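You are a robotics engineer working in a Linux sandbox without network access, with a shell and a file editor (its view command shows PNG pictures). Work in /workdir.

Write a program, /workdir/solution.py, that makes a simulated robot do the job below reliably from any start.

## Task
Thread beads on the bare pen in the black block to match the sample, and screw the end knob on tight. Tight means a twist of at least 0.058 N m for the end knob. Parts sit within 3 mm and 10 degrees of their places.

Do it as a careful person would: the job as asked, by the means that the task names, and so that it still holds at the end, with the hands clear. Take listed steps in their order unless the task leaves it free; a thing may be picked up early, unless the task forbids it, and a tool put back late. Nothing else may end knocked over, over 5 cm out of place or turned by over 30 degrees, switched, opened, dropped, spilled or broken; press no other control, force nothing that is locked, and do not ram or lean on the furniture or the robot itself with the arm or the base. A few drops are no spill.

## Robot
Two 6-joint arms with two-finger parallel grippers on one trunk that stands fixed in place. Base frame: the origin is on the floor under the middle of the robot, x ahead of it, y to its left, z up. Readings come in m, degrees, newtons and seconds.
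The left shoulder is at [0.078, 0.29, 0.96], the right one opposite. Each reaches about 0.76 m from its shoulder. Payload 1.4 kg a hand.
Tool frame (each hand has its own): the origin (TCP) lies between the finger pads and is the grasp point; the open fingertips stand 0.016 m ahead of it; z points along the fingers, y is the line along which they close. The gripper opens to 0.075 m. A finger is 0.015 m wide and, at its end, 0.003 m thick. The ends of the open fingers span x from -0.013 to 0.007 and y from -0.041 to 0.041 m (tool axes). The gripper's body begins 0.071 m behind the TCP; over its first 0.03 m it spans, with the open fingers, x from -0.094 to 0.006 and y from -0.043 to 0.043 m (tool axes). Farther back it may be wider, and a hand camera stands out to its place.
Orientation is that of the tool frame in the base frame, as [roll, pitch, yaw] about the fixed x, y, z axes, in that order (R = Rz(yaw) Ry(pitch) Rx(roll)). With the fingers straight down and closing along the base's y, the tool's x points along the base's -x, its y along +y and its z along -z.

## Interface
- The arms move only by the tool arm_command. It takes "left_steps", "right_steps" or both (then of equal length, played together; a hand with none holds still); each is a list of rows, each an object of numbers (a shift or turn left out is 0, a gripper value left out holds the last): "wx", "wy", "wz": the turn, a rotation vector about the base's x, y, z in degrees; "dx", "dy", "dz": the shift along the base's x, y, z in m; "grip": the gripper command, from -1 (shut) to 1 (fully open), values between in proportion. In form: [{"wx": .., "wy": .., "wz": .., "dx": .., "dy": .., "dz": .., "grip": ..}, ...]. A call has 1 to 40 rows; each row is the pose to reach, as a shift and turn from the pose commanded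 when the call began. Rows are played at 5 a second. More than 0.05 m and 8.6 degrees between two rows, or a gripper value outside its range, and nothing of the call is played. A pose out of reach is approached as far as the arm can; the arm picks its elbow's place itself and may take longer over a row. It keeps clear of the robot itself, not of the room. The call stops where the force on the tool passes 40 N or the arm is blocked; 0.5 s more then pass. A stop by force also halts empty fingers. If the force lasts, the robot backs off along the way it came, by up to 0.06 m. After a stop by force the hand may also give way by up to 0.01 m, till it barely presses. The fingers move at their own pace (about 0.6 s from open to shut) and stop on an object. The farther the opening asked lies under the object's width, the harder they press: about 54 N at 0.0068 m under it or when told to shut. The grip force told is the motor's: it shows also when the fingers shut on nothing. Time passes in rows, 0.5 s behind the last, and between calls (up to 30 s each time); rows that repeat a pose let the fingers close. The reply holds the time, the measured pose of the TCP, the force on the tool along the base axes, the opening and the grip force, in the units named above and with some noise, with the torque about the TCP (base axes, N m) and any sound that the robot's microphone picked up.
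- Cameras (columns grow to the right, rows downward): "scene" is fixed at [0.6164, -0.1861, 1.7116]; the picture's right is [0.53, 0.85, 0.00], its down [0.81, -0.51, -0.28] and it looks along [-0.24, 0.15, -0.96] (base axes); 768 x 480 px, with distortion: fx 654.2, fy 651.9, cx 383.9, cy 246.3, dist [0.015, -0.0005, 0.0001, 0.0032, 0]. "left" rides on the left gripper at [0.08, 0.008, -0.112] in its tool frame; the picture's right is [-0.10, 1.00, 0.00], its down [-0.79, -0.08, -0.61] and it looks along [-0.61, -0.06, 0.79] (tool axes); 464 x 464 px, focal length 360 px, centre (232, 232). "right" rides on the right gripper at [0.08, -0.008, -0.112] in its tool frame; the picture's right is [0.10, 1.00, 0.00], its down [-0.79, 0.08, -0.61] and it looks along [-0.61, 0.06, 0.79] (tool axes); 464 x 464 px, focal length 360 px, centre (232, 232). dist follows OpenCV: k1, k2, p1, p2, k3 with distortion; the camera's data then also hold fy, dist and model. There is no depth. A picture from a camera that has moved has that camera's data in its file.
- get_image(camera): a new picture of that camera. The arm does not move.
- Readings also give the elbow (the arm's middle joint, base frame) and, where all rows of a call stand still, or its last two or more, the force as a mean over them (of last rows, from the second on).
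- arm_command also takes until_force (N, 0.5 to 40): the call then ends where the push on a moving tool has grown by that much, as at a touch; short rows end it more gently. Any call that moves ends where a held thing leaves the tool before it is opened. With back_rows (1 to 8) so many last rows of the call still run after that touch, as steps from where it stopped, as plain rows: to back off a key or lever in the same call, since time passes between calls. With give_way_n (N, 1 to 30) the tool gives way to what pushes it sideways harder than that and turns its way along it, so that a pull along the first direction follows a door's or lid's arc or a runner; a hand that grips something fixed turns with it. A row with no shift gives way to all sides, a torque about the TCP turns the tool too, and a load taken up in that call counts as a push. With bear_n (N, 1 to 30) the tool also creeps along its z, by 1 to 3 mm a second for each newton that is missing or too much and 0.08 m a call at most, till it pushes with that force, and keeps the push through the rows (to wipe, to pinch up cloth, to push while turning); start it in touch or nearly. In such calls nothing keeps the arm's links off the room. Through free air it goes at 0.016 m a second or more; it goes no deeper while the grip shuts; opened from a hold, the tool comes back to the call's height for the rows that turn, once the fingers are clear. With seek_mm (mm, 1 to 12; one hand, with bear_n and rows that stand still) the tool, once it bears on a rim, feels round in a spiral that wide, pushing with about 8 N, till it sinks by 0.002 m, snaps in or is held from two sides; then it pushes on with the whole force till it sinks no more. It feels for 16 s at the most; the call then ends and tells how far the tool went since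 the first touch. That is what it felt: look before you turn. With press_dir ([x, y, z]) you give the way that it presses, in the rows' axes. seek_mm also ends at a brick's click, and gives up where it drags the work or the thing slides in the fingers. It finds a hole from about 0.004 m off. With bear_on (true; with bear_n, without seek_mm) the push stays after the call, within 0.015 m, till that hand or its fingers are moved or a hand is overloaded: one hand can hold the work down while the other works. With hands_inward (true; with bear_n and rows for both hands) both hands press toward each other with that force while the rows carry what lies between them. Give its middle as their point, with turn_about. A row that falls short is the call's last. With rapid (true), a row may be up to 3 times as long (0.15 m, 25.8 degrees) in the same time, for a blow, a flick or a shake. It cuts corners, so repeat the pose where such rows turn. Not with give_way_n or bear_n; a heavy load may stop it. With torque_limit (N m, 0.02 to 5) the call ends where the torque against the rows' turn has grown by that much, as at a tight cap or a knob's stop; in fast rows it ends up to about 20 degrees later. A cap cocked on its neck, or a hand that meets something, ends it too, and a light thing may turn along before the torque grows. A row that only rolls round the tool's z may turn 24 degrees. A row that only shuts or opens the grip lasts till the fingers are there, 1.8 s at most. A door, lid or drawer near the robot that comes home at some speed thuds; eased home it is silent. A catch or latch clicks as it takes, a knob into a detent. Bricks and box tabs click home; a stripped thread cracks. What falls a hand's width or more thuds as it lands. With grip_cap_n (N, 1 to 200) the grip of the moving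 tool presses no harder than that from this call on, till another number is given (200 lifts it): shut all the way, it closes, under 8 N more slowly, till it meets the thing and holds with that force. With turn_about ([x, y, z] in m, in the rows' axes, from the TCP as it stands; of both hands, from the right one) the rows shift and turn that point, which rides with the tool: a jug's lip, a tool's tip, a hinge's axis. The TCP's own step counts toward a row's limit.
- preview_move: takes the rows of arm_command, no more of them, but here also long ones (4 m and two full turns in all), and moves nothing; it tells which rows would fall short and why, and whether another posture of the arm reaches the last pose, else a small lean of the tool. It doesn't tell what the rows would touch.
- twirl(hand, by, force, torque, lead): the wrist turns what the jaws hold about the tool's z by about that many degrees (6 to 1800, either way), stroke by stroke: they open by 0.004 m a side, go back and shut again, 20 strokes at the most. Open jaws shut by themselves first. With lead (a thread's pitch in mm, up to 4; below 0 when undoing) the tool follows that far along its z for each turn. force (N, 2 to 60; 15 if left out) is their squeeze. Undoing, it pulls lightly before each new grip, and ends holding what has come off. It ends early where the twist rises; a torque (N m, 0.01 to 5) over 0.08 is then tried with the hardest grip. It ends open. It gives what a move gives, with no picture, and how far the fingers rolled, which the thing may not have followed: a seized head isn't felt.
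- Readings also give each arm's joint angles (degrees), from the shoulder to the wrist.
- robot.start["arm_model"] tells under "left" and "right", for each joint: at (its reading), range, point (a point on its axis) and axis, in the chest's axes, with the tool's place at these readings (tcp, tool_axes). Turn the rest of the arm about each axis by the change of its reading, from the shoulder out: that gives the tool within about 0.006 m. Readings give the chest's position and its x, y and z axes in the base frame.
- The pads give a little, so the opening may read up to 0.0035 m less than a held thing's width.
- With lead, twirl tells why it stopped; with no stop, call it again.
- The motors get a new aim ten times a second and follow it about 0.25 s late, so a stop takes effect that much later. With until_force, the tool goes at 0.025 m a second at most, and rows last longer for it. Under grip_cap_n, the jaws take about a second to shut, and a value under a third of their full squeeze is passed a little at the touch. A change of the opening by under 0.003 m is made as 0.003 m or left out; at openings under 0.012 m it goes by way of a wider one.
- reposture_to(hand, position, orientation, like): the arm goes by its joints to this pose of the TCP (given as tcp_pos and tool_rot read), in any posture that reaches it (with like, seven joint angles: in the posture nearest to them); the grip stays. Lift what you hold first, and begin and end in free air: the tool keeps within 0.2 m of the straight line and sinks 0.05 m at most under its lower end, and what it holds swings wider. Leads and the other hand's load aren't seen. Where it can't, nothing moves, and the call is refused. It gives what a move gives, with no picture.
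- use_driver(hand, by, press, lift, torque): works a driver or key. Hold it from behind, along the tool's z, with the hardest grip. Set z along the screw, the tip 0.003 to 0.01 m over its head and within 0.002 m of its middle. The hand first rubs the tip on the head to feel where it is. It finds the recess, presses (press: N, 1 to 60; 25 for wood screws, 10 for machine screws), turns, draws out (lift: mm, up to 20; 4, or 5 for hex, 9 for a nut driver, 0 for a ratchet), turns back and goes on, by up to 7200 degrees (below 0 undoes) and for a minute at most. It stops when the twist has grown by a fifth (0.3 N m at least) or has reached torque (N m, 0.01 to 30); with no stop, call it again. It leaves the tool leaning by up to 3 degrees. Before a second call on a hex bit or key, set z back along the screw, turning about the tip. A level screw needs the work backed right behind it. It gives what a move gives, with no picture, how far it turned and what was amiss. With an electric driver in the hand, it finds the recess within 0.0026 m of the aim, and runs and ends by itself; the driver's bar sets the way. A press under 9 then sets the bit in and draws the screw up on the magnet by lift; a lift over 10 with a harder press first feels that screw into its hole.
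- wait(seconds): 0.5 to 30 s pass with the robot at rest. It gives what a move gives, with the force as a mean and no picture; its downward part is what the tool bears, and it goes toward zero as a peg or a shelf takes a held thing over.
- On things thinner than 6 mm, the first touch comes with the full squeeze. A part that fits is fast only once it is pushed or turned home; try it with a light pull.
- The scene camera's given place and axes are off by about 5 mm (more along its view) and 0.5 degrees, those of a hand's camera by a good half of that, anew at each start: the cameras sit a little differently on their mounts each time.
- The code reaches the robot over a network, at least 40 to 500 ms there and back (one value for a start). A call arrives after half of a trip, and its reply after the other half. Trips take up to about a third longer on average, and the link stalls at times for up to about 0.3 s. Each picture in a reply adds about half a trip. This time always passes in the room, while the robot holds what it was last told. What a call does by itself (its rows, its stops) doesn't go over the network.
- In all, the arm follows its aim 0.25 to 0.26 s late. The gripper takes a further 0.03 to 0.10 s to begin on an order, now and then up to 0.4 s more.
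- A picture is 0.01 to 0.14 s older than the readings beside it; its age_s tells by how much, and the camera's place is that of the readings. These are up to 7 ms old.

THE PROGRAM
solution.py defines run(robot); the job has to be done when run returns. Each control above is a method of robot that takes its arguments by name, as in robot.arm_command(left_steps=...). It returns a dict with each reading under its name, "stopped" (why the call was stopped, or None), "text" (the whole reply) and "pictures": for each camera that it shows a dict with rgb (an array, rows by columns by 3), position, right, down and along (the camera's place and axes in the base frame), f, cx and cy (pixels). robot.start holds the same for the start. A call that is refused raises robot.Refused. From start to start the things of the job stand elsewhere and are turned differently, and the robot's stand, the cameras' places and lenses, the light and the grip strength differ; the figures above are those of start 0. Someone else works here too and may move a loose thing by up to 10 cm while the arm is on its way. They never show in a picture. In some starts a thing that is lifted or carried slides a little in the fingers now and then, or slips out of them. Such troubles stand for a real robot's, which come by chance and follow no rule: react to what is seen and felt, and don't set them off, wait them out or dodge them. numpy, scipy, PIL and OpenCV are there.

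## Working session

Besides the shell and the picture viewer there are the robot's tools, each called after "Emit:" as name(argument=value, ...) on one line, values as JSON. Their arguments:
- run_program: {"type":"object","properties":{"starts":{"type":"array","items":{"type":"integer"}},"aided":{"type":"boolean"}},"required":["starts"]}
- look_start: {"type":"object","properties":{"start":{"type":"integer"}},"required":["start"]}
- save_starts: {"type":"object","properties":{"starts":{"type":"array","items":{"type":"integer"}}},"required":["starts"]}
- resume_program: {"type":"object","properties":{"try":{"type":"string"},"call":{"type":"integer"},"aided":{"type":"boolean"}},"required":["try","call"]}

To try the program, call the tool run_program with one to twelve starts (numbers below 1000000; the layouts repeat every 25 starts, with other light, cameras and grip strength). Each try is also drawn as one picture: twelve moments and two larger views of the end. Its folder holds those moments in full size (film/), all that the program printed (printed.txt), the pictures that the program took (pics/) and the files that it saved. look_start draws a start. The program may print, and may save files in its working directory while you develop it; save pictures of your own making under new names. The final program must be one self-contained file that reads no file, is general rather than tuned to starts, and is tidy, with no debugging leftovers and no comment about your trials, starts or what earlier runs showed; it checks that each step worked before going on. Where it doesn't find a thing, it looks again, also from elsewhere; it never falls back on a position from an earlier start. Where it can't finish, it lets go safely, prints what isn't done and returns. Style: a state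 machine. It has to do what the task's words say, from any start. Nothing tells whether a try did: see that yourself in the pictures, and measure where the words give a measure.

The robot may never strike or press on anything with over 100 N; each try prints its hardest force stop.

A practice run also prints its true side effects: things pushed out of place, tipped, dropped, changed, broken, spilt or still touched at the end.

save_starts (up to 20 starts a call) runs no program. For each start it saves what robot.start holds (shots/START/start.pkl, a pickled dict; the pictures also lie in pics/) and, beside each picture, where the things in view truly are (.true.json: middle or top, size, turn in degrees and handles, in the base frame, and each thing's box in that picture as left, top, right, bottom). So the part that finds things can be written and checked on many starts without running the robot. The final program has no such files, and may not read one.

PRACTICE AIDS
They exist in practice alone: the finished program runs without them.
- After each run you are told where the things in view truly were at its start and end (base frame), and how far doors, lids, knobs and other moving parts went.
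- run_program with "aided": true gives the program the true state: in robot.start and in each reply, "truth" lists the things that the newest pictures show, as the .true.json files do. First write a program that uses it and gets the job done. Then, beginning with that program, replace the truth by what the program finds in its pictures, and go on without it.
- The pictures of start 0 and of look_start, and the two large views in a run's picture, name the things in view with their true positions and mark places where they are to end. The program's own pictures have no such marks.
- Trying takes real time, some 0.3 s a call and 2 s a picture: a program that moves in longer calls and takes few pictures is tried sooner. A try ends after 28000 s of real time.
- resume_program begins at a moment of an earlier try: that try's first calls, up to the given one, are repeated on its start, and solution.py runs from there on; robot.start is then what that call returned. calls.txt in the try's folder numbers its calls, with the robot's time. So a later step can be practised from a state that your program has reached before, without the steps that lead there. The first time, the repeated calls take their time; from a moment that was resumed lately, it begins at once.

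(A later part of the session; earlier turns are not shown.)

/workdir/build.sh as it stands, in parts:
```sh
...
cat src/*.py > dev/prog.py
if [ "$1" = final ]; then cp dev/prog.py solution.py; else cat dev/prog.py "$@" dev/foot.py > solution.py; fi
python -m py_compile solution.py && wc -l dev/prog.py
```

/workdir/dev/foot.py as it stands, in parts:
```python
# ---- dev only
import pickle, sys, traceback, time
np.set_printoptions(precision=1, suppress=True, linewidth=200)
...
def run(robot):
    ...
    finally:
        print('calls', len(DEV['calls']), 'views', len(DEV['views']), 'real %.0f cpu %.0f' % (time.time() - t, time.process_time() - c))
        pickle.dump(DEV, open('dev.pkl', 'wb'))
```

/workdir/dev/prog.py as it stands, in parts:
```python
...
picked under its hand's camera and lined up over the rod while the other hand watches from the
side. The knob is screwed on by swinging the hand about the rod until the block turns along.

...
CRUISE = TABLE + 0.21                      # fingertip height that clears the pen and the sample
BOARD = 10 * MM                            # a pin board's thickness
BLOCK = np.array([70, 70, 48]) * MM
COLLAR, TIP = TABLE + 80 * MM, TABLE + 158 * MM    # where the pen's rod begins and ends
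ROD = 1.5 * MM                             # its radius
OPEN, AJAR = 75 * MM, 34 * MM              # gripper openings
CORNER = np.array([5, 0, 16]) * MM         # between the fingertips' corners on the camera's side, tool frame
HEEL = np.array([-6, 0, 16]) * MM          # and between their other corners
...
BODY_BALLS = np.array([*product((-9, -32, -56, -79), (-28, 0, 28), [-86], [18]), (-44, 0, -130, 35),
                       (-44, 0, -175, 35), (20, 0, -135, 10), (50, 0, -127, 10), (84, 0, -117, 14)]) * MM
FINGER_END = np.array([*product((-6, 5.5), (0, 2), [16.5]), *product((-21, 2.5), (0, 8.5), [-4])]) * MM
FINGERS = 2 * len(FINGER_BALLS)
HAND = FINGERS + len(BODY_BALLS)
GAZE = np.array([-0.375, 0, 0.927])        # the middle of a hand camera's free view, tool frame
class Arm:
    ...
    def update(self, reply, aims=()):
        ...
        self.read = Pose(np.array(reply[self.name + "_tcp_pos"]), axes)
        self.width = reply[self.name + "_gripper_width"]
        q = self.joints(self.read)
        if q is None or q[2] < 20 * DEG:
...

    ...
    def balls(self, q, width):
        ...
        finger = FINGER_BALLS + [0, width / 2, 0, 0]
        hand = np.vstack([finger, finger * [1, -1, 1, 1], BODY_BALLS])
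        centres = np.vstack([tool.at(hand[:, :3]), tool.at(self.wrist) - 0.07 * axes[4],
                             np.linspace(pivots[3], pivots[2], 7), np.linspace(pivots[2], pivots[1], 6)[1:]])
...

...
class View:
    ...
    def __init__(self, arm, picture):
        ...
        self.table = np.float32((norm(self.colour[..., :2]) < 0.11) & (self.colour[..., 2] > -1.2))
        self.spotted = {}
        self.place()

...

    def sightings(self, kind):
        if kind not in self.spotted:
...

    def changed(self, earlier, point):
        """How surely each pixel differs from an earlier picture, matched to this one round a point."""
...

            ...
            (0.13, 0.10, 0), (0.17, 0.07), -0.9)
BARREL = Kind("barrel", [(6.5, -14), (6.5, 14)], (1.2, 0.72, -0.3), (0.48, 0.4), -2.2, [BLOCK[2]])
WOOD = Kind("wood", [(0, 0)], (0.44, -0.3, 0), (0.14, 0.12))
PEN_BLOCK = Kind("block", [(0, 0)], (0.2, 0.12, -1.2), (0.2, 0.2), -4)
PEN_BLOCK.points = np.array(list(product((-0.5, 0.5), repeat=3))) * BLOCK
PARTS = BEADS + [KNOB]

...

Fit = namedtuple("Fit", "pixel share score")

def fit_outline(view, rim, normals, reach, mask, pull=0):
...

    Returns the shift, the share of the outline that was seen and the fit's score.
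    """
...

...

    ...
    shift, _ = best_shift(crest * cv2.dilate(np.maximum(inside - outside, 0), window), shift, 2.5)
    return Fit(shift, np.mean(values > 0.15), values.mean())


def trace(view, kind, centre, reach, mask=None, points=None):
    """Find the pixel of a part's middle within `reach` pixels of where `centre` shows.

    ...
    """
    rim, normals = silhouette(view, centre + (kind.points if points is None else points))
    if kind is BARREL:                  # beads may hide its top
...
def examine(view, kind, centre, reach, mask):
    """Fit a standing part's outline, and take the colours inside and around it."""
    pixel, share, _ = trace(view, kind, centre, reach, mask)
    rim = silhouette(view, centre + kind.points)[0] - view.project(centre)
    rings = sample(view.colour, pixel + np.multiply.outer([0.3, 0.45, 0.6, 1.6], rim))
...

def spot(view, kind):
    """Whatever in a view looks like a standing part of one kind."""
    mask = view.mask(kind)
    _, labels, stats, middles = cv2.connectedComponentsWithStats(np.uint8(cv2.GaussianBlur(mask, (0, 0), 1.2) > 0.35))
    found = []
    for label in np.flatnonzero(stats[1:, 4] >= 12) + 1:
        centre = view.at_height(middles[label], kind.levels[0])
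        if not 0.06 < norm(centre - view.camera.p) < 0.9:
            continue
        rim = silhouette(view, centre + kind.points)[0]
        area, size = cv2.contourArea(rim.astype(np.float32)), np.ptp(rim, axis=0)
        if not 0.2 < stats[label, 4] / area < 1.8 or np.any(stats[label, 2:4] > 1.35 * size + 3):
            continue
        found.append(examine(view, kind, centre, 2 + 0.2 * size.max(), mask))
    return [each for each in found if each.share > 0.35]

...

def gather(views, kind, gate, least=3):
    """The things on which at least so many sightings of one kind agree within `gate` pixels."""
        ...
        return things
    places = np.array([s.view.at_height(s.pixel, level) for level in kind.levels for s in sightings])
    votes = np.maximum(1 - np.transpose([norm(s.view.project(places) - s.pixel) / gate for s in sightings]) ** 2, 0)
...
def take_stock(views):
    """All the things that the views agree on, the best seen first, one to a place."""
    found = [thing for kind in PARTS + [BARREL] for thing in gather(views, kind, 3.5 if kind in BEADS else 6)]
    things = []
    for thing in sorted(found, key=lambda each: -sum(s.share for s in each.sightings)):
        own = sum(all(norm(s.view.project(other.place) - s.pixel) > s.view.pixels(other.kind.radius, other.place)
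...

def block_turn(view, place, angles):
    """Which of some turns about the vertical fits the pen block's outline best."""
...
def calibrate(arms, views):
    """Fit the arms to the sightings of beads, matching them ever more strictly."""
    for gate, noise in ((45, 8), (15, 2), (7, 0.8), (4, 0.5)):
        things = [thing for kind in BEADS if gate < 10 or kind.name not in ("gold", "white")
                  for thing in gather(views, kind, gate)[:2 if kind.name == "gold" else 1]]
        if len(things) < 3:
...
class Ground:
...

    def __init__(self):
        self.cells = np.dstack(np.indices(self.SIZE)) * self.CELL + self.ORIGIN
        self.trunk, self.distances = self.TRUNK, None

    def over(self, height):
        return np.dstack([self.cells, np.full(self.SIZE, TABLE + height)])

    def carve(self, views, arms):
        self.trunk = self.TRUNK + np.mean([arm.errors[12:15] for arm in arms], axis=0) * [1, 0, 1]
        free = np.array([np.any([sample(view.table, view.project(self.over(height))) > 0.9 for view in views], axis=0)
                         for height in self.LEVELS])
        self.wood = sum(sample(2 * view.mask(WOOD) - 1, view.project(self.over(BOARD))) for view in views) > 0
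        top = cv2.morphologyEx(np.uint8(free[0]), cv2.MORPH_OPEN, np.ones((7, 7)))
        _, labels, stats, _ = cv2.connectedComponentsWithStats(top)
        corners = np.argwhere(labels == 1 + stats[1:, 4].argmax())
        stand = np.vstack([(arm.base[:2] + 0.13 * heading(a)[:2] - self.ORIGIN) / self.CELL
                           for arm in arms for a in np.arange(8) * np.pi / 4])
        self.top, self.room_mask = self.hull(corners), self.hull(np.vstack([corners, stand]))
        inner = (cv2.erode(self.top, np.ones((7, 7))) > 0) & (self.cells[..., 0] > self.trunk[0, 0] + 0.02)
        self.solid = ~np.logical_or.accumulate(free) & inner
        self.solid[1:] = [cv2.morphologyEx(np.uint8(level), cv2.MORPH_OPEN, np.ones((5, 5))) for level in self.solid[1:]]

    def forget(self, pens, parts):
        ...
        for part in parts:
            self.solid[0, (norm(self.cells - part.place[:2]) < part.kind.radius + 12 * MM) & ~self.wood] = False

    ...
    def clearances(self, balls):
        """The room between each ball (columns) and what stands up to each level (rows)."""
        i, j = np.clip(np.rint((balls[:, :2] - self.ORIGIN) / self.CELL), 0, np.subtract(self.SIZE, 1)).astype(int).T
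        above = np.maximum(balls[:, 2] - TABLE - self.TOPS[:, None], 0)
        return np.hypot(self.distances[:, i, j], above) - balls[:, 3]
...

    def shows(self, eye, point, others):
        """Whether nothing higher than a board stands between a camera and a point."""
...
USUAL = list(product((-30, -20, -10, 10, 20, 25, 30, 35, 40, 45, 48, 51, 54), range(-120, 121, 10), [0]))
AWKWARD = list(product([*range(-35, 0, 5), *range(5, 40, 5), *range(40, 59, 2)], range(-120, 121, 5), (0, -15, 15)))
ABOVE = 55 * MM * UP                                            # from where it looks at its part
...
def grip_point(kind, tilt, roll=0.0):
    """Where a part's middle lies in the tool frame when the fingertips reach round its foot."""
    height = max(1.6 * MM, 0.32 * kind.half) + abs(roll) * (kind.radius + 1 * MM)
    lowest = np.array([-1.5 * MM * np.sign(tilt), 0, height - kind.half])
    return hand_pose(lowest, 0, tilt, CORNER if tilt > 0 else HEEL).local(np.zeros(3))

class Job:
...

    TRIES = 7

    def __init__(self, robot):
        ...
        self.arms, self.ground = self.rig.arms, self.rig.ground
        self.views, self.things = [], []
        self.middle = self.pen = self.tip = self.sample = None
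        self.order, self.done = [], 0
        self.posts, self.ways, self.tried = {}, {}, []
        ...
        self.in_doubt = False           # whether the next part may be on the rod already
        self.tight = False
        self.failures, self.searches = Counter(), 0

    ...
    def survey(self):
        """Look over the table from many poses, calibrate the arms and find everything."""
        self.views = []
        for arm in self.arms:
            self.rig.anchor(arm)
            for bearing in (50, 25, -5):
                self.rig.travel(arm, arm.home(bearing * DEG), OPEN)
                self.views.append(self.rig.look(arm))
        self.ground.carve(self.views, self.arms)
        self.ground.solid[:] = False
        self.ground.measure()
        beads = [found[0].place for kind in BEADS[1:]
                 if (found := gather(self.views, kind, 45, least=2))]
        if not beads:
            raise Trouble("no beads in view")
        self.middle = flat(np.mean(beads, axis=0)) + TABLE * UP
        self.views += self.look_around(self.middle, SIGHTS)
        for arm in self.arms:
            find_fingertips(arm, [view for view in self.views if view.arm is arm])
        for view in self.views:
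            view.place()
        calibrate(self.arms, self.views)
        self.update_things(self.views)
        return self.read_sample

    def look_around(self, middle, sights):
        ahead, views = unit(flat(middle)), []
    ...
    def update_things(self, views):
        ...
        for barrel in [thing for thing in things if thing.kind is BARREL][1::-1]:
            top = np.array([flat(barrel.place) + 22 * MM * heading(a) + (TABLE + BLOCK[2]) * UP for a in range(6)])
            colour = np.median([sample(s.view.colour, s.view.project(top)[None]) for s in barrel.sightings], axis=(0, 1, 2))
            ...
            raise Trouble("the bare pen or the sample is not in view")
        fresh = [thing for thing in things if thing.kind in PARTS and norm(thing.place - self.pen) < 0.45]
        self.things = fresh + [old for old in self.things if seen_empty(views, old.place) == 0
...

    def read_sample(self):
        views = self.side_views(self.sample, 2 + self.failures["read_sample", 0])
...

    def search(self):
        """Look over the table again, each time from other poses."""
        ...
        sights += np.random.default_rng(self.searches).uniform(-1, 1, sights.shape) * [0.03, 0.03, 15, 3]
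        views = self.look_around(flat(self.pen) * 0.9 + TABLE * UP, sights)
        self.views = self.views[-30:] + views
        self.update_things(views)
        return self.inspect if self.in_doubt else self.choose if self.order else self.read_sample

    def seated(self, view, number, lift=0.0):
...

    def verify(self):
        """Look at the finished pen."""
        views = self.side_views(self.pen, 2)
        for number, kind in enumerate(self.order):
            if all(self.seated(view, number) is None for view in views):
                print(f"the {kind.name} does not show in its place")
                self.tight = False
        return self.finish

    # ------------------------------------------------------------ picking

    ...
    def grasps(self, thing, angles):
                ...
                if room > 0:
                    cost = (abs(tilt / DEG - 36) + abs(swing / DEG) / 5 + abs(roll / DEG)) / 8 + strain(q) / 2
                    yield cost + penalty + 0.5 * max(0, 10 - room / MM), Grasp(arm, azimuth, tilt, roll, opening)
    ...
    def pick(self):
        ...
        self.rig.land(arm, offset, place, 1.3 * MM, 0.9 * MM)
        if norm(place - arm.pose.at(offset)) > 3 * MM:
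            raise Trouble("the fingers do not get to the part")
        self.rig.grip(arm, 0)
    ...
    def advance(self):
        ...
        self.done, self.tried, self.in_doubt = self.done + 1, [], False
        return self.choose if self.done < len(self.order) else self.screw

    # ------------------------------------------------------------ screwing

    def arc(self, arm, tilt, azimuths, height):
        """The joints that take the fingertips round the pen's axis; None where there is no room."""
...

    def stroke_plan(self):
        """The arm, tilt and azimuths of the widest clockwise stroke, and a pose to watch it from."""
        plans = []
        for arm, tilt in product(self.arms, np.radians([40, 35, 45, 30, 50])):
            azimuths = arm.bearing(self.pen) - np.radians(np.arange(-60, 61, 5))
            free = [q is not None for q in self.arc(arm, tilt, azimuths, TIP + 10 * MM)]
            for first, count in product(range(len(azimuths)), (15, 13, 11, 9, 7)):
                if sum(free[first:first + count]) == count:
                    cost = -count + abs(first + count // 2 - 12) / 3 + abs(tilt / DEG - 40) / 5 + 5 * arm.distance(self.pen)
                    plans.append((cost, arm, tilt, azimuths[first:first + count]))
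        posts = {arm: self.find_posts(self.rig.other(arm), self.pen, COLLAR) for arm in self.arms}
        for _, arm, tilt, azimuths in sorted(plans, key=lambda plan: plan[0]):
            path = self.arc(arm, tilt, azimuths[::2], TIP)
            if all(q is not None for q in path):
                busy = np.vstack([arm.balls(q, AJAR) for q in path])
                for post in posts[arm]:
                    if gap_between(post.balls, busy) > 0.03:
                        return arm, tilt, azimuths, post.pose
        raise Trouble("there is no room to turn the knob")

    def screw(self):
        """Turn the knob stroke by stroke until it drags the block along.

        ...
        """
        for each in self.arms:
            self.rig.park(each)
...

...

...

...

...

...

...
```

View /workdir/dev/a.png

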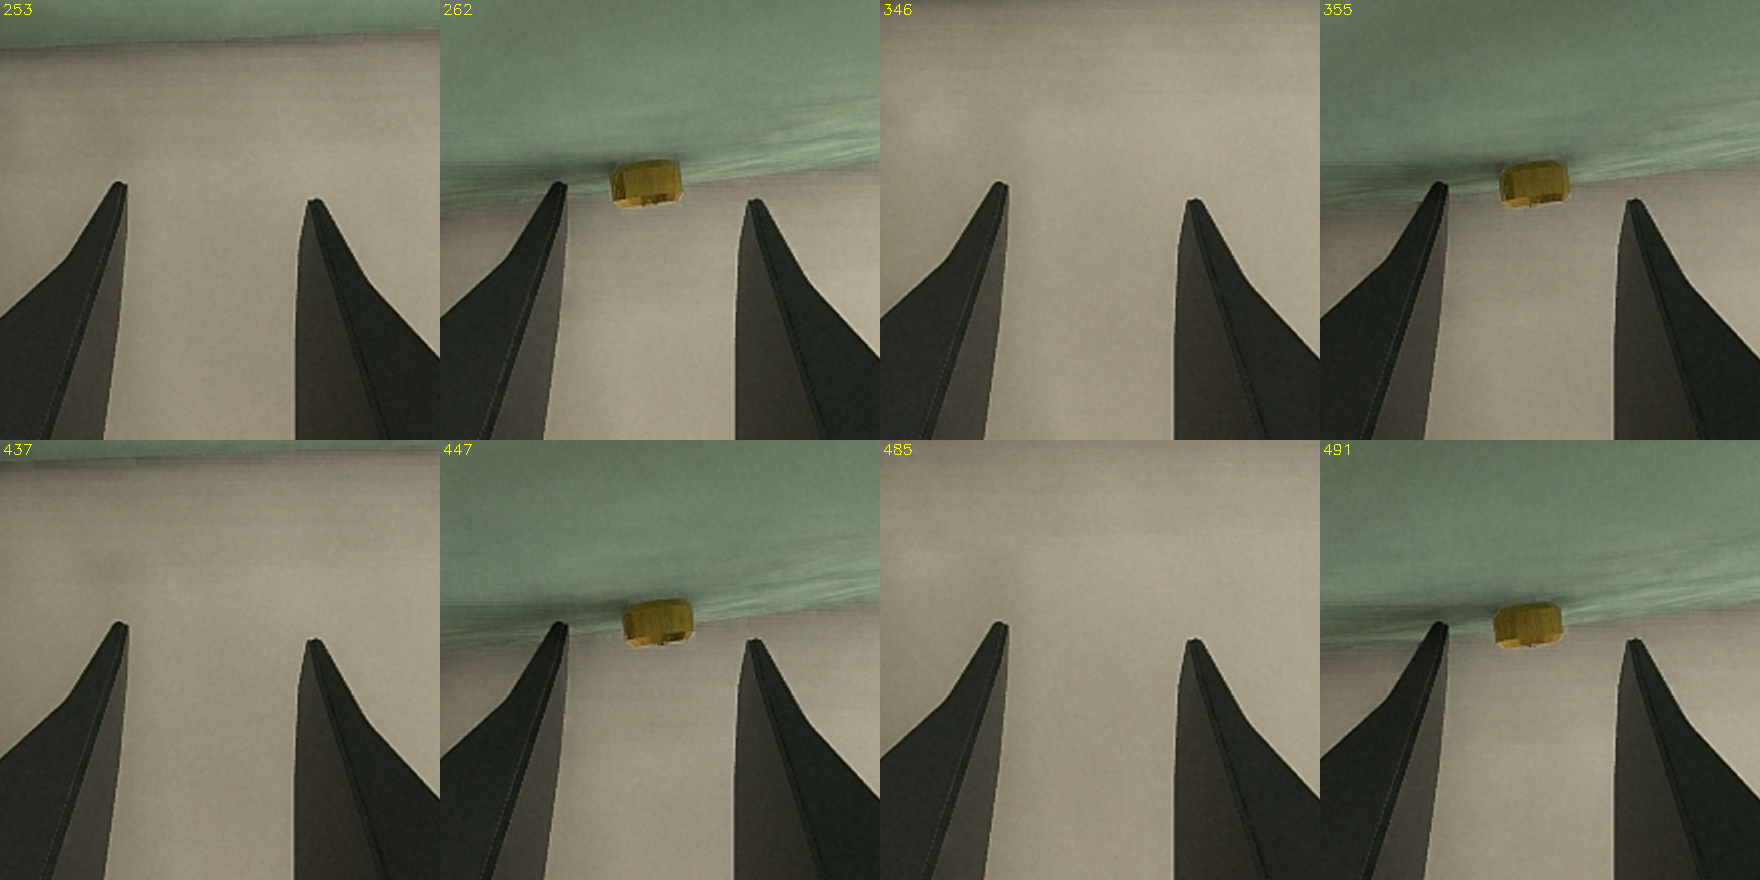

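```bash
cd /workdir/dev; awk '$1>=711 && $1<=790' ../runs/034_start111/notes.txt | cut -c1-90 | grep -v "end " | awk '{printf "%s | ",$0; if ($2=="stroke") print ""}' | sed 's/  */ /g'; for s in 108 111 112 114 115 116 118 122 124; do grep " grip " ../runs/034_start$s/notes.txt | sed 's/.*\[//; s/\].*//' | awk -v s=$s '{n++; x+=$1;y+=$2;z+=$3; zz+=$3*$3; if($3<mn)mn=$3; if($3>mx)mx=$3; if ($3<-2.4) c++} END{print s,n,x/n,y/n,z/n,sqrt(zz/n-(z/n)^2),mn,mx,c}'; done
```

```text
711 stroke 34 block 0.0 | 
713 land [-0.8 4.8 -5.9] [-0.4 4.5 0. ] | 714 land [ 0.3 1.1 -0.4] [0.3 1.1 0. ] | 715 grip [ 0.2 -1.2 -3.2] 13.2 14.2 | 720 stroke 35 block 0.0 | 
722 land [-1. 5.1 -5. ] [-0.6 4.8 0. ] | 723 land [ 0.2 0.5 -0.2] [0.3 0.5 0. ] | 724 grip [ 0.3 -0.7 -2.8] 13.2 11.3 | 729 stroke 36 block 0.0 | 
731 land [-0.1 4.5 -2.3] [0.1 4.3 0. ] | 732 land [ 0.1 2. -0.8] [0.1 1.9 0. ] | 733 grip [-0. -0.9 -0.3] 13.2 11.1 | 738 stroke 37 block 0.0 | 
740 land [-0.1 5.3 -4.3] [0.3 5. 0. ] | 741 land [ 0.1 -0.1 1.9] [-0. 0. 0.] | 742 land [-0.8 0.5 -2.6] [-0.6 0.3 0. ] | 743 land [ 0.8 -0.3 1.9] [ 0.6 -0.1 0. ] | 744 land [ 0. 0.3 -0.7] [0.1 0.3 0. ] | 745 grip [-0.1 0.5 -0.8] 13.0 10.5 | 750 stroke 38 block 0.0 | 
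752 land [-0.3 4.6 -2. ] [-0.2 4.5 0. ] | 753 land [ 0.4 -0.1 -0.2] [ 0.4 -0.1 0. ] | 754 grip [-0.2 0.2 0.7] 13.0 13.3 | 759 stroke 39 block 0.0 | 
761 land [-0.2 5.3 -3.8] [0.1 5.1 0. ] | 762 land [-0.6 0.8 -1.6] [-0.5 0.7 0. ] | 763 land [ 0.7 -0.2 1.4] [ 0.6 -0.2 0. ] | 764 grip [-0.6 0.4 -2.3] 13.2 14.2 | 769 stroke 40 block -1.0 | 
771 land [-0.6 4.7 -3.9] [-0.3 4.5 0. ] | 772 land [1.1 1. 0.6] [1. 1. 0.] | 773 grip [-0.2 -1.3 -0.9] 13.2 13.7 | 778 stroke 41 block 0.0 | 
780 land [-0.5 5.3 -6.6] [0. 4.9 0. ] | 781 land [-0.8 1.2 0.8] [-0.9 1.2 0. ] | 782 grip [-0.1 -0.6 -5. ] 13.299999999999999 14.7 | 787 stroke 42 block 0.0 | 
789 land [-0.7 5.4 -3.6] [-0.4 5.2 0. ] | 790 land [0.5 0.6 0.8] [0.4 0.6 0. ] | 108 43 -0.746512 0.106977 -0.537209 0.460042 -1.5 0.4 
111 50 -0.096 -0.102 -1.14 1.04556 -5. 1.3 5
112 212 -0.456604 -0.0669811 -0.370755 0.748705 -1.9 1.8 
114 39 0.115385 -0.482051 0.0820513 0.677428 -1.6 1.3 
115 49 -0.618367 0.181633 0.661224 0.580575 -0.5 1.8 
116 47 0.634043 -0.2 -0.512766 0.787838 -2. 0.8 
118 40 0.185 -0.6225 0.2 0.938083 -1.6 1.9 
122 44 -0.225 -0.429545 0.0409091 0.79267 -1.9 1.6 
124 139 -0.703597 0.0755396 -0.646763 0.607306 -2.2 0.8 
```

```bash
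cd /workdir/dev; cp -r ../src src_034; cat ed.py; cat > e11.py <<'E'
from ed import *
# ---- camera box
sub('b','(-44, 0, -175, 35), (20, 0, -135, 10), (50, 0, -127, 10), (84, 0, -117, 14)]) * MM',
        '(-44, 0, -175, 35), (20, 0, -135, 10), (50, 0, -127, 10)]) * MM\n'
        'CAMERA_BALLS = np.array([*product((-10.5, 10.5), (-10.5, 10.5), (-22, -3), [3]), (0, 0, -12, 13)]) * MM   # its own frame')
sub('b','HAND = FINGERS + len(BODY_BALLS)','HAND = FINGERS + len(BODY_BALLS) + len(CAMERA_BALLS)')
sub('b','''        hand = np.vstack([finger, finger * [1, -1, 1, 1], BODY_BALLS])
''','''        camera = np.c_[self.given_mount.at(CAMERA_BALLS[:, :3]), CAMERA_BALLS[:, 3]]
        hand = np.vstack([finger, finger * [1, -1, 1, 1], BODY_BALLS, camera])
''')
sub('b','''        self.width = reply[self.name + "_gripper_width"]
''','''        self.width, self.twist = reply[self.name + "_gripper_width"], reply[self.name + "_ft_torque"][2]
''')
# ---- no cached sightings
sub('d','''        self.spotted = {}
''','')
between('d','    def sightings(self, kind):','    def changed(','')
between('d','def gather(views','    places = np.array','''def gather(sightings, kind, gate, least=3):
    """The things on which at least so many sightings of one kind agree within `gate` pixels."""
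    things = []
    if len(sightings) < least:
        return things
''')
sub('d','''def spot(view, kind):
    """Whatever in a view looks like a standing part of one kind."""
    mask = view.mask(kind)
    _, labels, stats, middles = cv2.connectedComponentsWithStats(np.uint8(cv2.GaussianBlur(mask, (0, 0), 1.2) > 0.35))
    found = []
    for label in np.flatnonzero(stats[1:, 4] >= 12) + 1:
        centre = view.at_height(middles[label], kind.levels[0])
        if not 0.06 < norm(centre - view.camera.p) < 0.9:
            continue
        rim = silhouette(view, centre + kind.points)[0]
        area, size = cv2.contourArea(rim.astype(np.float32)), np.ptp(rim, axis=0)
        if not 0.2 < stats[label, 4] / area < 1.8 or np.any(stats[label, 2:4] > 1.35 * size + 3):
            continue
        found.append(examine(view, kind, centre, 2 + 0.2 * size.max(), mask))
''','''def spot(views, kind):
    """Whatever in some views looks like a standing part of one kind."""
    found = []
    for view in views:
        mask = view.mask(kind)
        _, _, stats, middles = cv2.connectedComponentsWithStats(np.uint8(cv2.GaussianBlur(mask, (0, 0), 1.2) > 0.35))
        for label in np.flatnonzero(stats[1:, 4] >= 12) + 1:
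            centre = view.at_height(middles[label], kind.levels[0])
            if not 0.06 < norm(centre - view.camera.p) < 0.9:
                continue
            rim = silhouette(view, centre + kind.points)[0]
            area, size = cv2.contourArea(rim.astype(np.float32)), np.ptp(rim, axis=0)
            if 0.2 < stats[label, 4] / area < 1.8 and np.all(stats[label, 2:4] <= 1.35 * size + 3):
                found.append(examine(view, kind, centre, 2 + 0.2 * size.max(), mask))
''')
sub('d','''    found = [thing for kind in PARTS + [BARREL] for thing in gather(views, kind, 3.5 if kind in BEADS else 6)]
''','''    found = [thing for kind in PARTS + [BARREL]
             for thing in gather(spot(views, kind), kind, 3.5 if kind in BEADS else 6)]
''')
s=open('../src/d_view.py').read(); s=s[:s.index('def block_turn')]; open('../src/d_view.py','w').write(s)
between('d','PEN_BLOCK = Kind','PARTS = BEADS','')
sub('d','def trace(view, kind, centre, reach, mask=None, points=None):','def trace(view, kind, centre, reach, mask=None):')
sub('d','centre + (kind.points if points is None else points))','centre + kind.points)')
sub('d','(1.2, 0.72, -0.3), (0.48, 0.4), -2.2, [BLOCK[2]])','(1.2, 0.72, -0.3), (0.48, 0.4), -2.2, [BLOCK])')
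sub('d','Fit = namedtuple("Fit", "pixel share score")','Fit = namedtuple("Fit", "pixel share")')
sub('d','Returns the shift, the share of the outline that was seen and the fit\'s score.','Returns the shift and the share of the outline that was seen.')
sub('d','return Fit(shift, np.mean(values > 0.15), values.mean())','return Fit(shift, np.mean(values > 0.15))')
sub('d','pixel, share, _ = trace(','pixel, share = trace(')
sub('a','''BOARD = 10 * MM                            # a pin board's thickness
BLOCK = np.array([70, 70, 48]) * MM
''','''BOARD, BLOCK = 10 * MM, 48 * MM            # the heights of a pin board and of a pen's block
''')
sub('a','''ROD = 1.5 * MM                             # its radius
''','''ROD = 1.5 * MM                             # its radius
TIGHT = 0.058                              # N m
''')
sub('a','until the block turns along.','until the wrist feels it tight.')
sub('e','''    for gate, noise in ((45, 8)''','''    sightings = {kind: spot(views, kind) for kind in BEADS}
    for gate, noise in ((45, 8)''')
sub('e','gather(views, kind, gate)','gather(sightings[kind], kind, gate)')
# ---- ground accumulates
between('f','    def __init__(self):','        top = cv2.morph','''    def __init__(self):
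        self.cells = np.dstack(np.indices(self.SIZE)) * self.CELL + self.ORIGIN
        self.trunk, self.distances = self.TRUNK, None
        self.clear()

    def clear(self):
        self.free = np.zeros((len(self.LEVELS), *self.SIZE), bool)
        self.wood = np.zeros(self.SIZE)     # the views' votes for a board

    def over(self, height):
        return np.dstack([self.cells, np.full(self.SIZE, TABLE + height)])

    def index(self, points):
        return tuple(np.clip(np.rint((points[:, :2] - self.ORIGIN) / self.CELL), 0, np.subtract(self.SIZE, 1)).astype(int).T)

    def carve(self, views, arms):
        """Add what some views show."""
        self.trunk = self.TRUNK + np.mean([arm.errors[12:15] for arm in arms], axis=0) * [1, 0, 1]
        for view in views:
            self.free |= [sample(view.table, view.project(self.over(height))) > 0.9 for height in self.LEVELS]
            self.wood += sample(2 * view.mask(WOOD) - 1, view.project(self.over(BOARD)))
''')
sub('f','np.uint8(free[0])','np.uint8(self.free[0])')
sub('f','accumulate(free)','accumulate(self.free)')
sub('f','& ~self.wood]','& (self.wood <= 0)]')
sub('f','''        i, j = np.clip(np.rint((balls[:, :2] - self.ORIGIN) / self.CELL), 0, np.subtract(self.SIZE, 1)).astype(int).T
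''','''        i, j = self.index(balls)
''')
sub('f','''    def shows(self''','''    def bare(self, place, radius):
        """Whether the table's green was seen all round a place."""
        return self.free[0][self.index(place + radius * np.array([heading(angle) for angle in range(6)]))].all()

    def shows(self''')
# ---- job
sub('g','(0, -15, 15)))','(0, -20, 20)))')
sub('g','''        self.views, self.things = [], []
        self.middle = self.pen = self.tip = self.sample = None
''','''        self.things = []
        self.pen = self.tip = self.sample = None
''')
sub('g','''        self.tight = False
        self.failures''','''        self.twists, self.turned, self.tight = [], 0.0, False
        self.failures''')
between('g','        self.views = []\n','    def look_around','''        views = []
        for arm in self.arms:
            self.rig.anchor(arm)
            for bearing in (50, 25, -5):
                self.rig.travel(arm, arm.home(bearing * DEG), OPEN)
                views.append(self.rig.look(arm))
        self.ground.carve(views, self.arms)
        self.ground.solid[:] = False
        self.ground.measure()
        beads = [found[0].place for kind in BEADS[1:] if (found := gather(spot(views, kind), kind, 45, least=2))]
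        if not beads:
            raise Trouble("no beads in view")
        views += self.look_around(flat(np.mean(beads, axis=0)) + TABLE * UP, SIGHTS)
        for arm in self.arms:
            find_fingertips(arm, [view for view in views if view.arm is arm])
        for view in views:
            view.place()
        calibrate(self.arms, views)
        self.ground.clear()
        self.update_things(views)
        return self.read_sample

''')
sub('g','(TABLE + BLOCK[2]) * UP','(TABLE + BLOCK) * UP')
sub('g','fresh = [thing for thing in things if','fresh = [Thing(thing.kind, thing.place) for thing in things if')
sub('g','self.ground.carve(self.views, self.arms)','self.ground.carve(views, self.arms)')
between('g','    def read_sample(self):','    def search','''    def read_pen(self, place, count):
        """The beads on a finished pen from the collar up, or None if they are not clear."""
        views = self.side_views(place, count)
        for view in views:
            barrel = trace(view, BARREL, place, view.pixels(10 * MM, place))
            view.camera = view.camera.moved(place - view.on_plane(barrel.pixel, place))
        kinds, scores = zip(*read_stack(views, place))
        note("  stack", [(k.name, round(s, 2)) for k, s in zip(kinds, scores)])
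        return list(kinds) if min(scores) > 0.3 else None

    def read_sample(self):
        beads = self.read_pen(self.sample, 2 + self.failures["read_sample", 0])
        if beads is None:
            raise Trouble("the sample's beads are not clear")
        self.order = beads + [KNOB]
        print("sample:", ", ".join(kind.name for kind in self.order))
        return self.choose

''')
sub('g','''        views = self.look_around(flat(self.pen) * 0.9 + TABLE * UP, sights)
        self.views = self.views[-30:] + views
        self.update_things(views)
        return self.inspect if self.in_doubt else self.choose if self.order else self.read_sample
''','''        self.update_things(self.look_around(flat(self.pen) * 0.9 + TABLE * UP, sights))
        return self.inspect if self.in_doubt else self.pending

    @property
    def pending(self):
        """The state that begins the first step that is not done."""
        if not self.order:
            return self.read_sample
        return self.choose if self.done < len(self.order) else self.verify if self.tight else self.screw
''')
between('g','    def verify(self):','    # ------------------------------------------------------------ picking','''    def verify(self):
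        """Compare the finished pen with the sample."""
        if self.read_pen(self.pen, 2 + self.failures["verify", self.done]) != self.order[:-1]:
            raise Trouble("the pen does not look like the sample")
        self.verified = True
        return self.finish

''')
sub('g','''        self.twists, self.turned, self.tight = [], 0.0, False
''','''        self.twists, self.turned = [], 0.0      # at the end of each stroke on the knob, and their sum of angles
        self.tight = self.verified = False
''')
sub('g','''cost = (abs(tilt / DEG - 36) + abs(swing / DEG) / 5 + abs(roll / DEG)) / 8 + strain(q) / 2''',
        '''cost = (abs(tilt / DEG - 36) + abs(swing / DEG) / 5) / 8 + abs(roll) * spare / MM + strain(q) / 2''')
sub('g','''        if norm(place - arm.pose.at(offset)) > 3 * MM:
''','''        if norm((place - arm.pose.at(offset)) * [1, 1, 0.5 if roll else 1]) > 3 * MM:
''')
sub('g','''        return self.choose if self.done < len(self.order) else self.screw

    # ----''','''        return self.pending

    # ----''')
between('g','    def arc(self','    # ------------------------------------------------------------ troubles','''    def stroke_plan(self):
        """The arm, tilt and azimuths of the widest clockwise stroke round the pen."""
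        plans = []
        for arm, tilt in product(self.arms, np.radians([40, 35, 45, 30, 50])):
            azimuths = arm.bearing(self.pen) - np.radians(np.arange(-60, 61, 5))
            free = [all(self.over_pen(arm, azimuth, tilt, height, grip_point(KNOB, tilt)) is not None
                        for height in (TIP, TIP + 10 * MM)) for azimuth in azimuths]
            for first, count in product(range(len(azimuths)), (15, 13, 11, 9, 7)):
                if sum(free[first:first + count]) == count:
                    cost = -count + abs(first + count // 2 - 12) / 3 + abs(tilt / DEG - 40) / 5 + 5 * arm.distance(self.pen)
                    plans.append((cost, arm, tilt, azimuths[first:first + count]))
        if not plans:
            raise Trouble("there is no room to turn the knob")
        return min(plans, key=lambda plan: plan[0])[1:]

    def screw(self):
        """Turn the knob stroke by stroke until four strokes running meet the twist asked for.

        Most of a stroke is made with a light grip that slips on the seated knob, so that the loose
        block cannot be dragged far; only its last degrees are made with the full grip.
        """
        for each in self.arms:
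            self.rig.park(each)
        arm, tilt, azimuths = self.stroke_plan()
        note("  stroke", arm.name, tilt / DEG, (azimuths[[0, -1]] - arm.bearing(self.pen)) / DEG)
        offset, knob = grip_point(KNOB, tilt), self.rest(-1) + 1.5 * MM * UP
        self.rig.travel(arm, hand_pose(knob + 20 * MM * UP, azimuths[0], tilt, offset), AJAR)
        bead = self.seated(self.rig.look(arm), len(self.order) - 2)
        if bead is None:
            raise Trouble("the pen is not where it was")
        knob[2] += bead[2]

        def swing(angles, lift):
            self.rig.follow(arm, [self.rig.joints(arm, hand_pose(knob + lift * UP, angle, tilt, offset)) for angle in angles])

        while self.turned < self.TURNS * 2 * np.pi and not self.tight:
            self.rig.land(arm, offset, knob, 2 * MM, 1.5 * MM)
            self.rig.grip(arm, 0, 14)
            note("  grip", (arm.pose.at(offset) - knob) * 1e3, arm.width * 1e3, DEV['calls'][-1][2][arm.name + '_grasp_force'])
            if not 11 * MM < arm.width < 16 * MM:
                self.done -= arm.width < 8 * MM
                raise Trouble("the fingers do not hold the knob")
            swing(azimuths[1:-3], -3 * MM)
            self.rig.grip(arm, 0)
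            swing(azimuths[-3:], -3 * MM)
            self.twists.append(arm.twist)
            self.turned += np.ptp(azimuths)
            self.tight = len(self.twists) > 8 and min(self.twists[-4:]) - np.median(self.twists[:-4]) > TIGHT
            note("stroke", len(self.twists), "twist %.2f" % (arm.twist - np.median(self.twists)), (arm.pose.at(offset) - knob) * 1e3)
            self.rig.grip(arm, AJAR)
            swing(azimuths[::-1], 6 * MM)
        self.rig.rise(arm)
        return self.verify if self.tight else self.finish

''')
sub('g','    TRIES = 7\n','    TRIES = 7                           # at one step\n    TURNS = 9                           # of the knob at the most\n')
sub('g','''            if (all(norm(place - thing.place) > 0.05 for thing in self.things)
                    and all(seen_empty(self.views, place + 0.025 * heading(a)) for a in range(6))):
''','''            if all(norm(place - thing.place) > 0.05 for thing in self.things) and self.ground.bare(place, 0.025):
''')
sub('g','''        if self.order and self.done == len(self.order):
            return self.screw
''','')
between('g','        left = [kind.name','def run(robot)','''        left = [f"threading the {kind.name}" for kind in self.order[self.done:]] if self.order else ["threading"]
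        left += ["tightening the knob"] * (not self.tight) + ["the check against the sample"] * (not self.verified)
        print("not done: " + ", ".join(left) if left else "done: the beads match the sample and the knob is tight")


''')
E
python e11.py; cd ..; python - <<'E'
s=open('dev/foot.py').read()
s=s.replace("import pickle, sys, traceback, time","import pickle, sys, traceback, time, resource")
s=s.replace("""'real %.0f cpu %.0f' % (time.time() - t, time.process_time() - c))""","""'real %.0f cpu %.0f rss %d' % (time.time() - t, time.process_time() - c, resource.getrusage(0).ru_maxrss / 1024), resource.getrlimit(resource.RLIMIT_AS), resource.getrlimit(resource.RLIMIT_CPU))""")
open('dev/foot.py','w').write(s)
E
./build.sh; python -m pyflakes dev/prog.py 2>/dev/null | grep -v "undefined name 'note'" | head; cat dev/w31.py; cat dev/w21.py | head -40
```

```text
def sub(fn,a,b,cnt=1):
    fn='/workdir/src/'+[x for x in __import__('os').listdir('/workdir/src') if x.startswith(fn) and x.endswith('.py')][0]
    s=open(fn).read(); assert s.count(a)>=1,(fn,a); open(fn,'w').write(s.replace(a,b,cnt))
def between(fn,a,b,new):
    fn='/workdir/src/'+[x for x in __import__('os').listdir('/workdir/src') if x.startswith(fn) and x.endswith('.py')][0]
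    s=open(fn).read(); i=s.index(a); j=s.index(b,i+1); open(fn,'w').write(s[:i]+new+s[j:])
1555 dev/prog.py
from w21 import *
import prog,time
prog.note=lambda *a:print(*a)
for run,kind,place,done in [('033_start111','pink',(.633,0),3),('032_start110','gold',None,5),('033_start108','white',(.19,-.246),2),('033_start108','teal',None,4),('033_start112','gold',None,5),('033_start115','gold',None,5)]:
    D,j=job(run); j.done=done
    T=[t for t in j.things if t.kind.name==kind]; t=max(T,key=lambda t:abs(t.place[0]-.45))
    for o in T:
        if o is not t: j.things.remove(o)
    if place: t.place[:2]=np.array(place)+(j.pen[:2]-[.561,.01])*(kind=="pink")
    c=time.time()
    try: j.choose(); print(run,'ok %.1fs'%(time.time()-c),len(list(j.grasps(t,USUAL))),len(list(j.grasps(t,AWKWARD))))
    except Trouble as e: print(run,e,time.time()-c)
from off import *
from w20 import survey_views
import sys
class R: Refused=Exception
def job(run):
    D=dev(run); A=arms_of(D); V=survey_views(D,A); R.start=D['start']; j=Job(R); j.rig.arms[:]=[A['left'],A['right']]
    for a in j.arms: find_fingertips(a,[v for v in V if v.arm is a])
    for v in V: v.place()
    calibrate(j.arms,V); j.views=V; j.update_things(V); j.order=[BEADS[i] for i in (0,1,2,3,4,0)]+[KNOB]
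    return D,j
def ground(j,S=2):
    g=j.ground; im=np.zeros((*g.SIZE,3),np.uint8); im[g.room_mask>0]=(40,40,60); im[g.top>0]=(60,110,60)
    for l,c in zip(g.solid,[(200,170,100),(230,120,0),(255,0,0),(255,0,255),(120,0,255),(0,200,255),(255,255,255)]): im[l]=c
    im=cv2.resize(im,None,fx=S,fy=S,interpolation=0)
    for t in j.things: cv2.circle(im,tuple(np.int32((t.place[:2]-g.ORIGIN)/g.CELL*S+S/2)[::-1]),4,(255,255,0),1)
    return im[40*S:270*S,75*S:375*S][::-1,::-1].copy()
if __name__=='__main__':
    ims=[]
    for run in sys.argv[1:]:
        D,j=job(run); ims.append(lab(ground(j),run))
        print(run,'spots',len(list(j.free_spots())),' '.join('%s(%.0f,%.0f)%s:%d'%(t.kind.name,*t.place[:2]*1e3,'*'*int(t.raised),len(list(j.grasps(t)))) for t in j.things))
    sheet(ims,3,'a.png')
```

```bash
cd /workdir/dev; sed -i 's/j.views=V; //' w21.py; python w31.py 2>&1 | cut -c1-200; cat > w38.py <<'E'
from w21 import *
import prog,time
prog.note=lambda *a:print(*a)
D,j=job('032_start110'); j.done=5
T=[t for t in j.things if t.kind.name=='gold']; t=max(T,key=lambda t:t.place[0])
for o in T:
    if o is not t: j.things.remove(o)
a=j.arms[1]; u=unit(flat(t.place-a.base))
for d in (.69,.70,.705,.71,.715,.72,.725,.73):
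    t.place=flat(a.base)+u*d+t.place[2]*UP; j.tried=[]
    try: print(d,end=' '); j.choose()
    except Trouble as e: print(e)
print(len(list(j.free_spots())))
E
python w38.py
```

```text
  chose [630.09  -0.58 748.5 ] 0.0 right 50.00000000000001 54.0 32.6
033_start111 ok 0.2s 1 11
  chose [732.49 -48.44 744.  ] -20.0 right 14.999999999999995 56.0 24.800000000000004
032_start110 ok 1.0s 0 4
  chose [ 190. -246.  745.] 0.0 right -20.0 -20.0 38.00000000000001
033_start108 ok 0.5s 12 193
  chose [ 204.92 -430.47  747.  ] 0.0 right 10.000000000000002 -29.999999999999996 37.8
033_start108 ok 0.4s 52 854
  chose [ 210.28 -374.93  744.  ] 0.0 right 0.0 -20.0 34.800000000000004
033_start112 ok 0.4s 46 805
  chose [ 217.05 -391.92  744.  ] 0.0 right -80.00000000000001 45.0 34.800000000000004
033_start115 ok 0.4s 56 1004
0.69   chose [706.24 -58.25 744.  ] 0.0 right -20.0 51.0 34.800000000000004
0.7   chose [715.61 -54.75 744.  ] 0.0 right -10.0 51.0 34.800000000000004
0.705   chose [720.29 -53.   744.  ] 0.0 right -10.0 54.0 34.800000000000004
0.71   chose [724.97 -51.25 744.  ] 0.0 right -10.0 54.0 34.800000000000004
0.715   chose [729.66 -49.5  744.  ] -20.0 right 15.000000000000002 54.0 24.800000000000004
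0.72   chose [734.34 -47.75 744.  ] -20.0 right 14.999999999999995 56.0 24.800000000000004
0.725 no gold is in view and within reach
0.73 no gold is in view and within reach
32
```

```bash
cd /workdir/dev; python - <<'E'
from ed import *
sub('g','''    height = max(1.6 * MM, 0.32 * kind.half) + abs(roll) * (kind.radius + 1 * MM)
''','''    height = max(1.6 * MM, 0.32 * kind.half, abs(np.sin(roll) * np.sin(tilt)) * (kind.radius + 4.5 * MM))
''')
sub('g','range(40, 59, 2)], range(-120, 121, 5), (0, -20, 20)))','range(40, 61, 2)], range(-120, 121, 5), (0, -20, 20, -30, 30)))')
sub('g','''    lowest = np.array([-1.5 * MM * np.sign(tilt), 0, height - kind.half])
    return hand_pose(lowest, 0, tilt, CORNER if tilt > 0 else HEEL).local(np.zeros(3))''','''    lowest = np.array([-1.5 * MM * np.sign(tilt), 0, height - kind.half])
    return hand_pose(lowest, 0, tilt, CORNER if tilt > 0 else HEEL, roll).local(np.zeros(3)) * [1, 0, 1]''')
E
cd ..; ./build.sh; cd dev; sed -i 's/(.69,.70,.705,.71,.715,.72,.725,.73)/(.71,.715,.72,.725,.73,.735,.74)/' w38.py; python w38.py; python - <<'E'
from off import *
for r in (0,20,30):
    t=57*DEG; k=BEADS[0]; o=grip_point(k,t,r*DEG); P=hand_pose(np.array([0,0,k.half]),0,t,o,r*DEG)
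    print(r,o*1e3,P.at(CORNER)*1e3,P.at(CORNER+[0,7*MM,0])*1e3,P.at(CORNER-[0,7*MM,0])*1e3)
E
```

```text
1555 dev/prog.py
0.71   chose [724.97 -51.25 744.  ] 0.0 right -10.0 54.0 34.800000000000004
0.715   chose [729.66 -49.5  744.  ] -20.0 right 15.000000000000002 54.0 24.800000000000004
0.72   chose [734.34 -47.75 744.  ] -29.999999999999996 right 14.999999999999995 56.0 24.800000000000004
0.725   chose [739.03 -46.   744.  ] -29.999999999999996 right 14.999999999999998 56.0 24.800000000000004
0.73   chose [743.71 -44.25 744.  ] -29.999999999999996 right 9.999999999999998 58.00000000000001 24.800000000000004
0.735 no gold is in view and within reach
0.74 no gold is in view and within reach
32
0 [ 2.17  0.   15.95] [-1.5  0.   1.6] [-1.5  7.   1.6] [-1.5 -7.   1.6]
20 [ 3.66  0.   16.86] [-1.41  0.46  3.41] [-0.11  7.04  5.42] [-2.71 -6.12  1.4 ]
30 [ 4.86  0.   17.68] [-1.48  0.07  4.81] [0.43 6.13 7.75] [-3.38 -5.99  1.88]
```

```bash
cd /workdir/dev; python - <<'E'
from ed import *
sub('g','lowest = np.array([-1.5 * MM * np.sign(tilt), 0, height - kind.half])','lowest = np.array([0 if roll else -1.5 * MM * np.sign(tilt), 0, height - kind.half])')
E
cd ..; ./build.sh; cd dev; python w38.py
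```

```text
1555 dev/prog.py
0.71   chose [724.97 -51.25 744.  ] 0.0 right -10.0 54.0 34.800000000000004
0.715   chose [729.66 -49.5  744.  ] -29.999999999999996 right 10.000000000000002 54.0 24.800000000000004
0.72   chose [734.34 -47.75 744.  ] -29.999999999999996 right 14.999999999999995 56.0 24.800000000000004
0.725   chose [739.03 -46.   744.  ] -29.999999999999996 right 9.999999999999998 56.0 24.800000000000004
0.73   chose [743.71 -44.25 744.  ] -29.999999999999996 right 9.999999999999998 58.00000000000001 24.800000000000004
0.735 no gold is in view and within reach
0.74 no gold is in view and within reach
32
```

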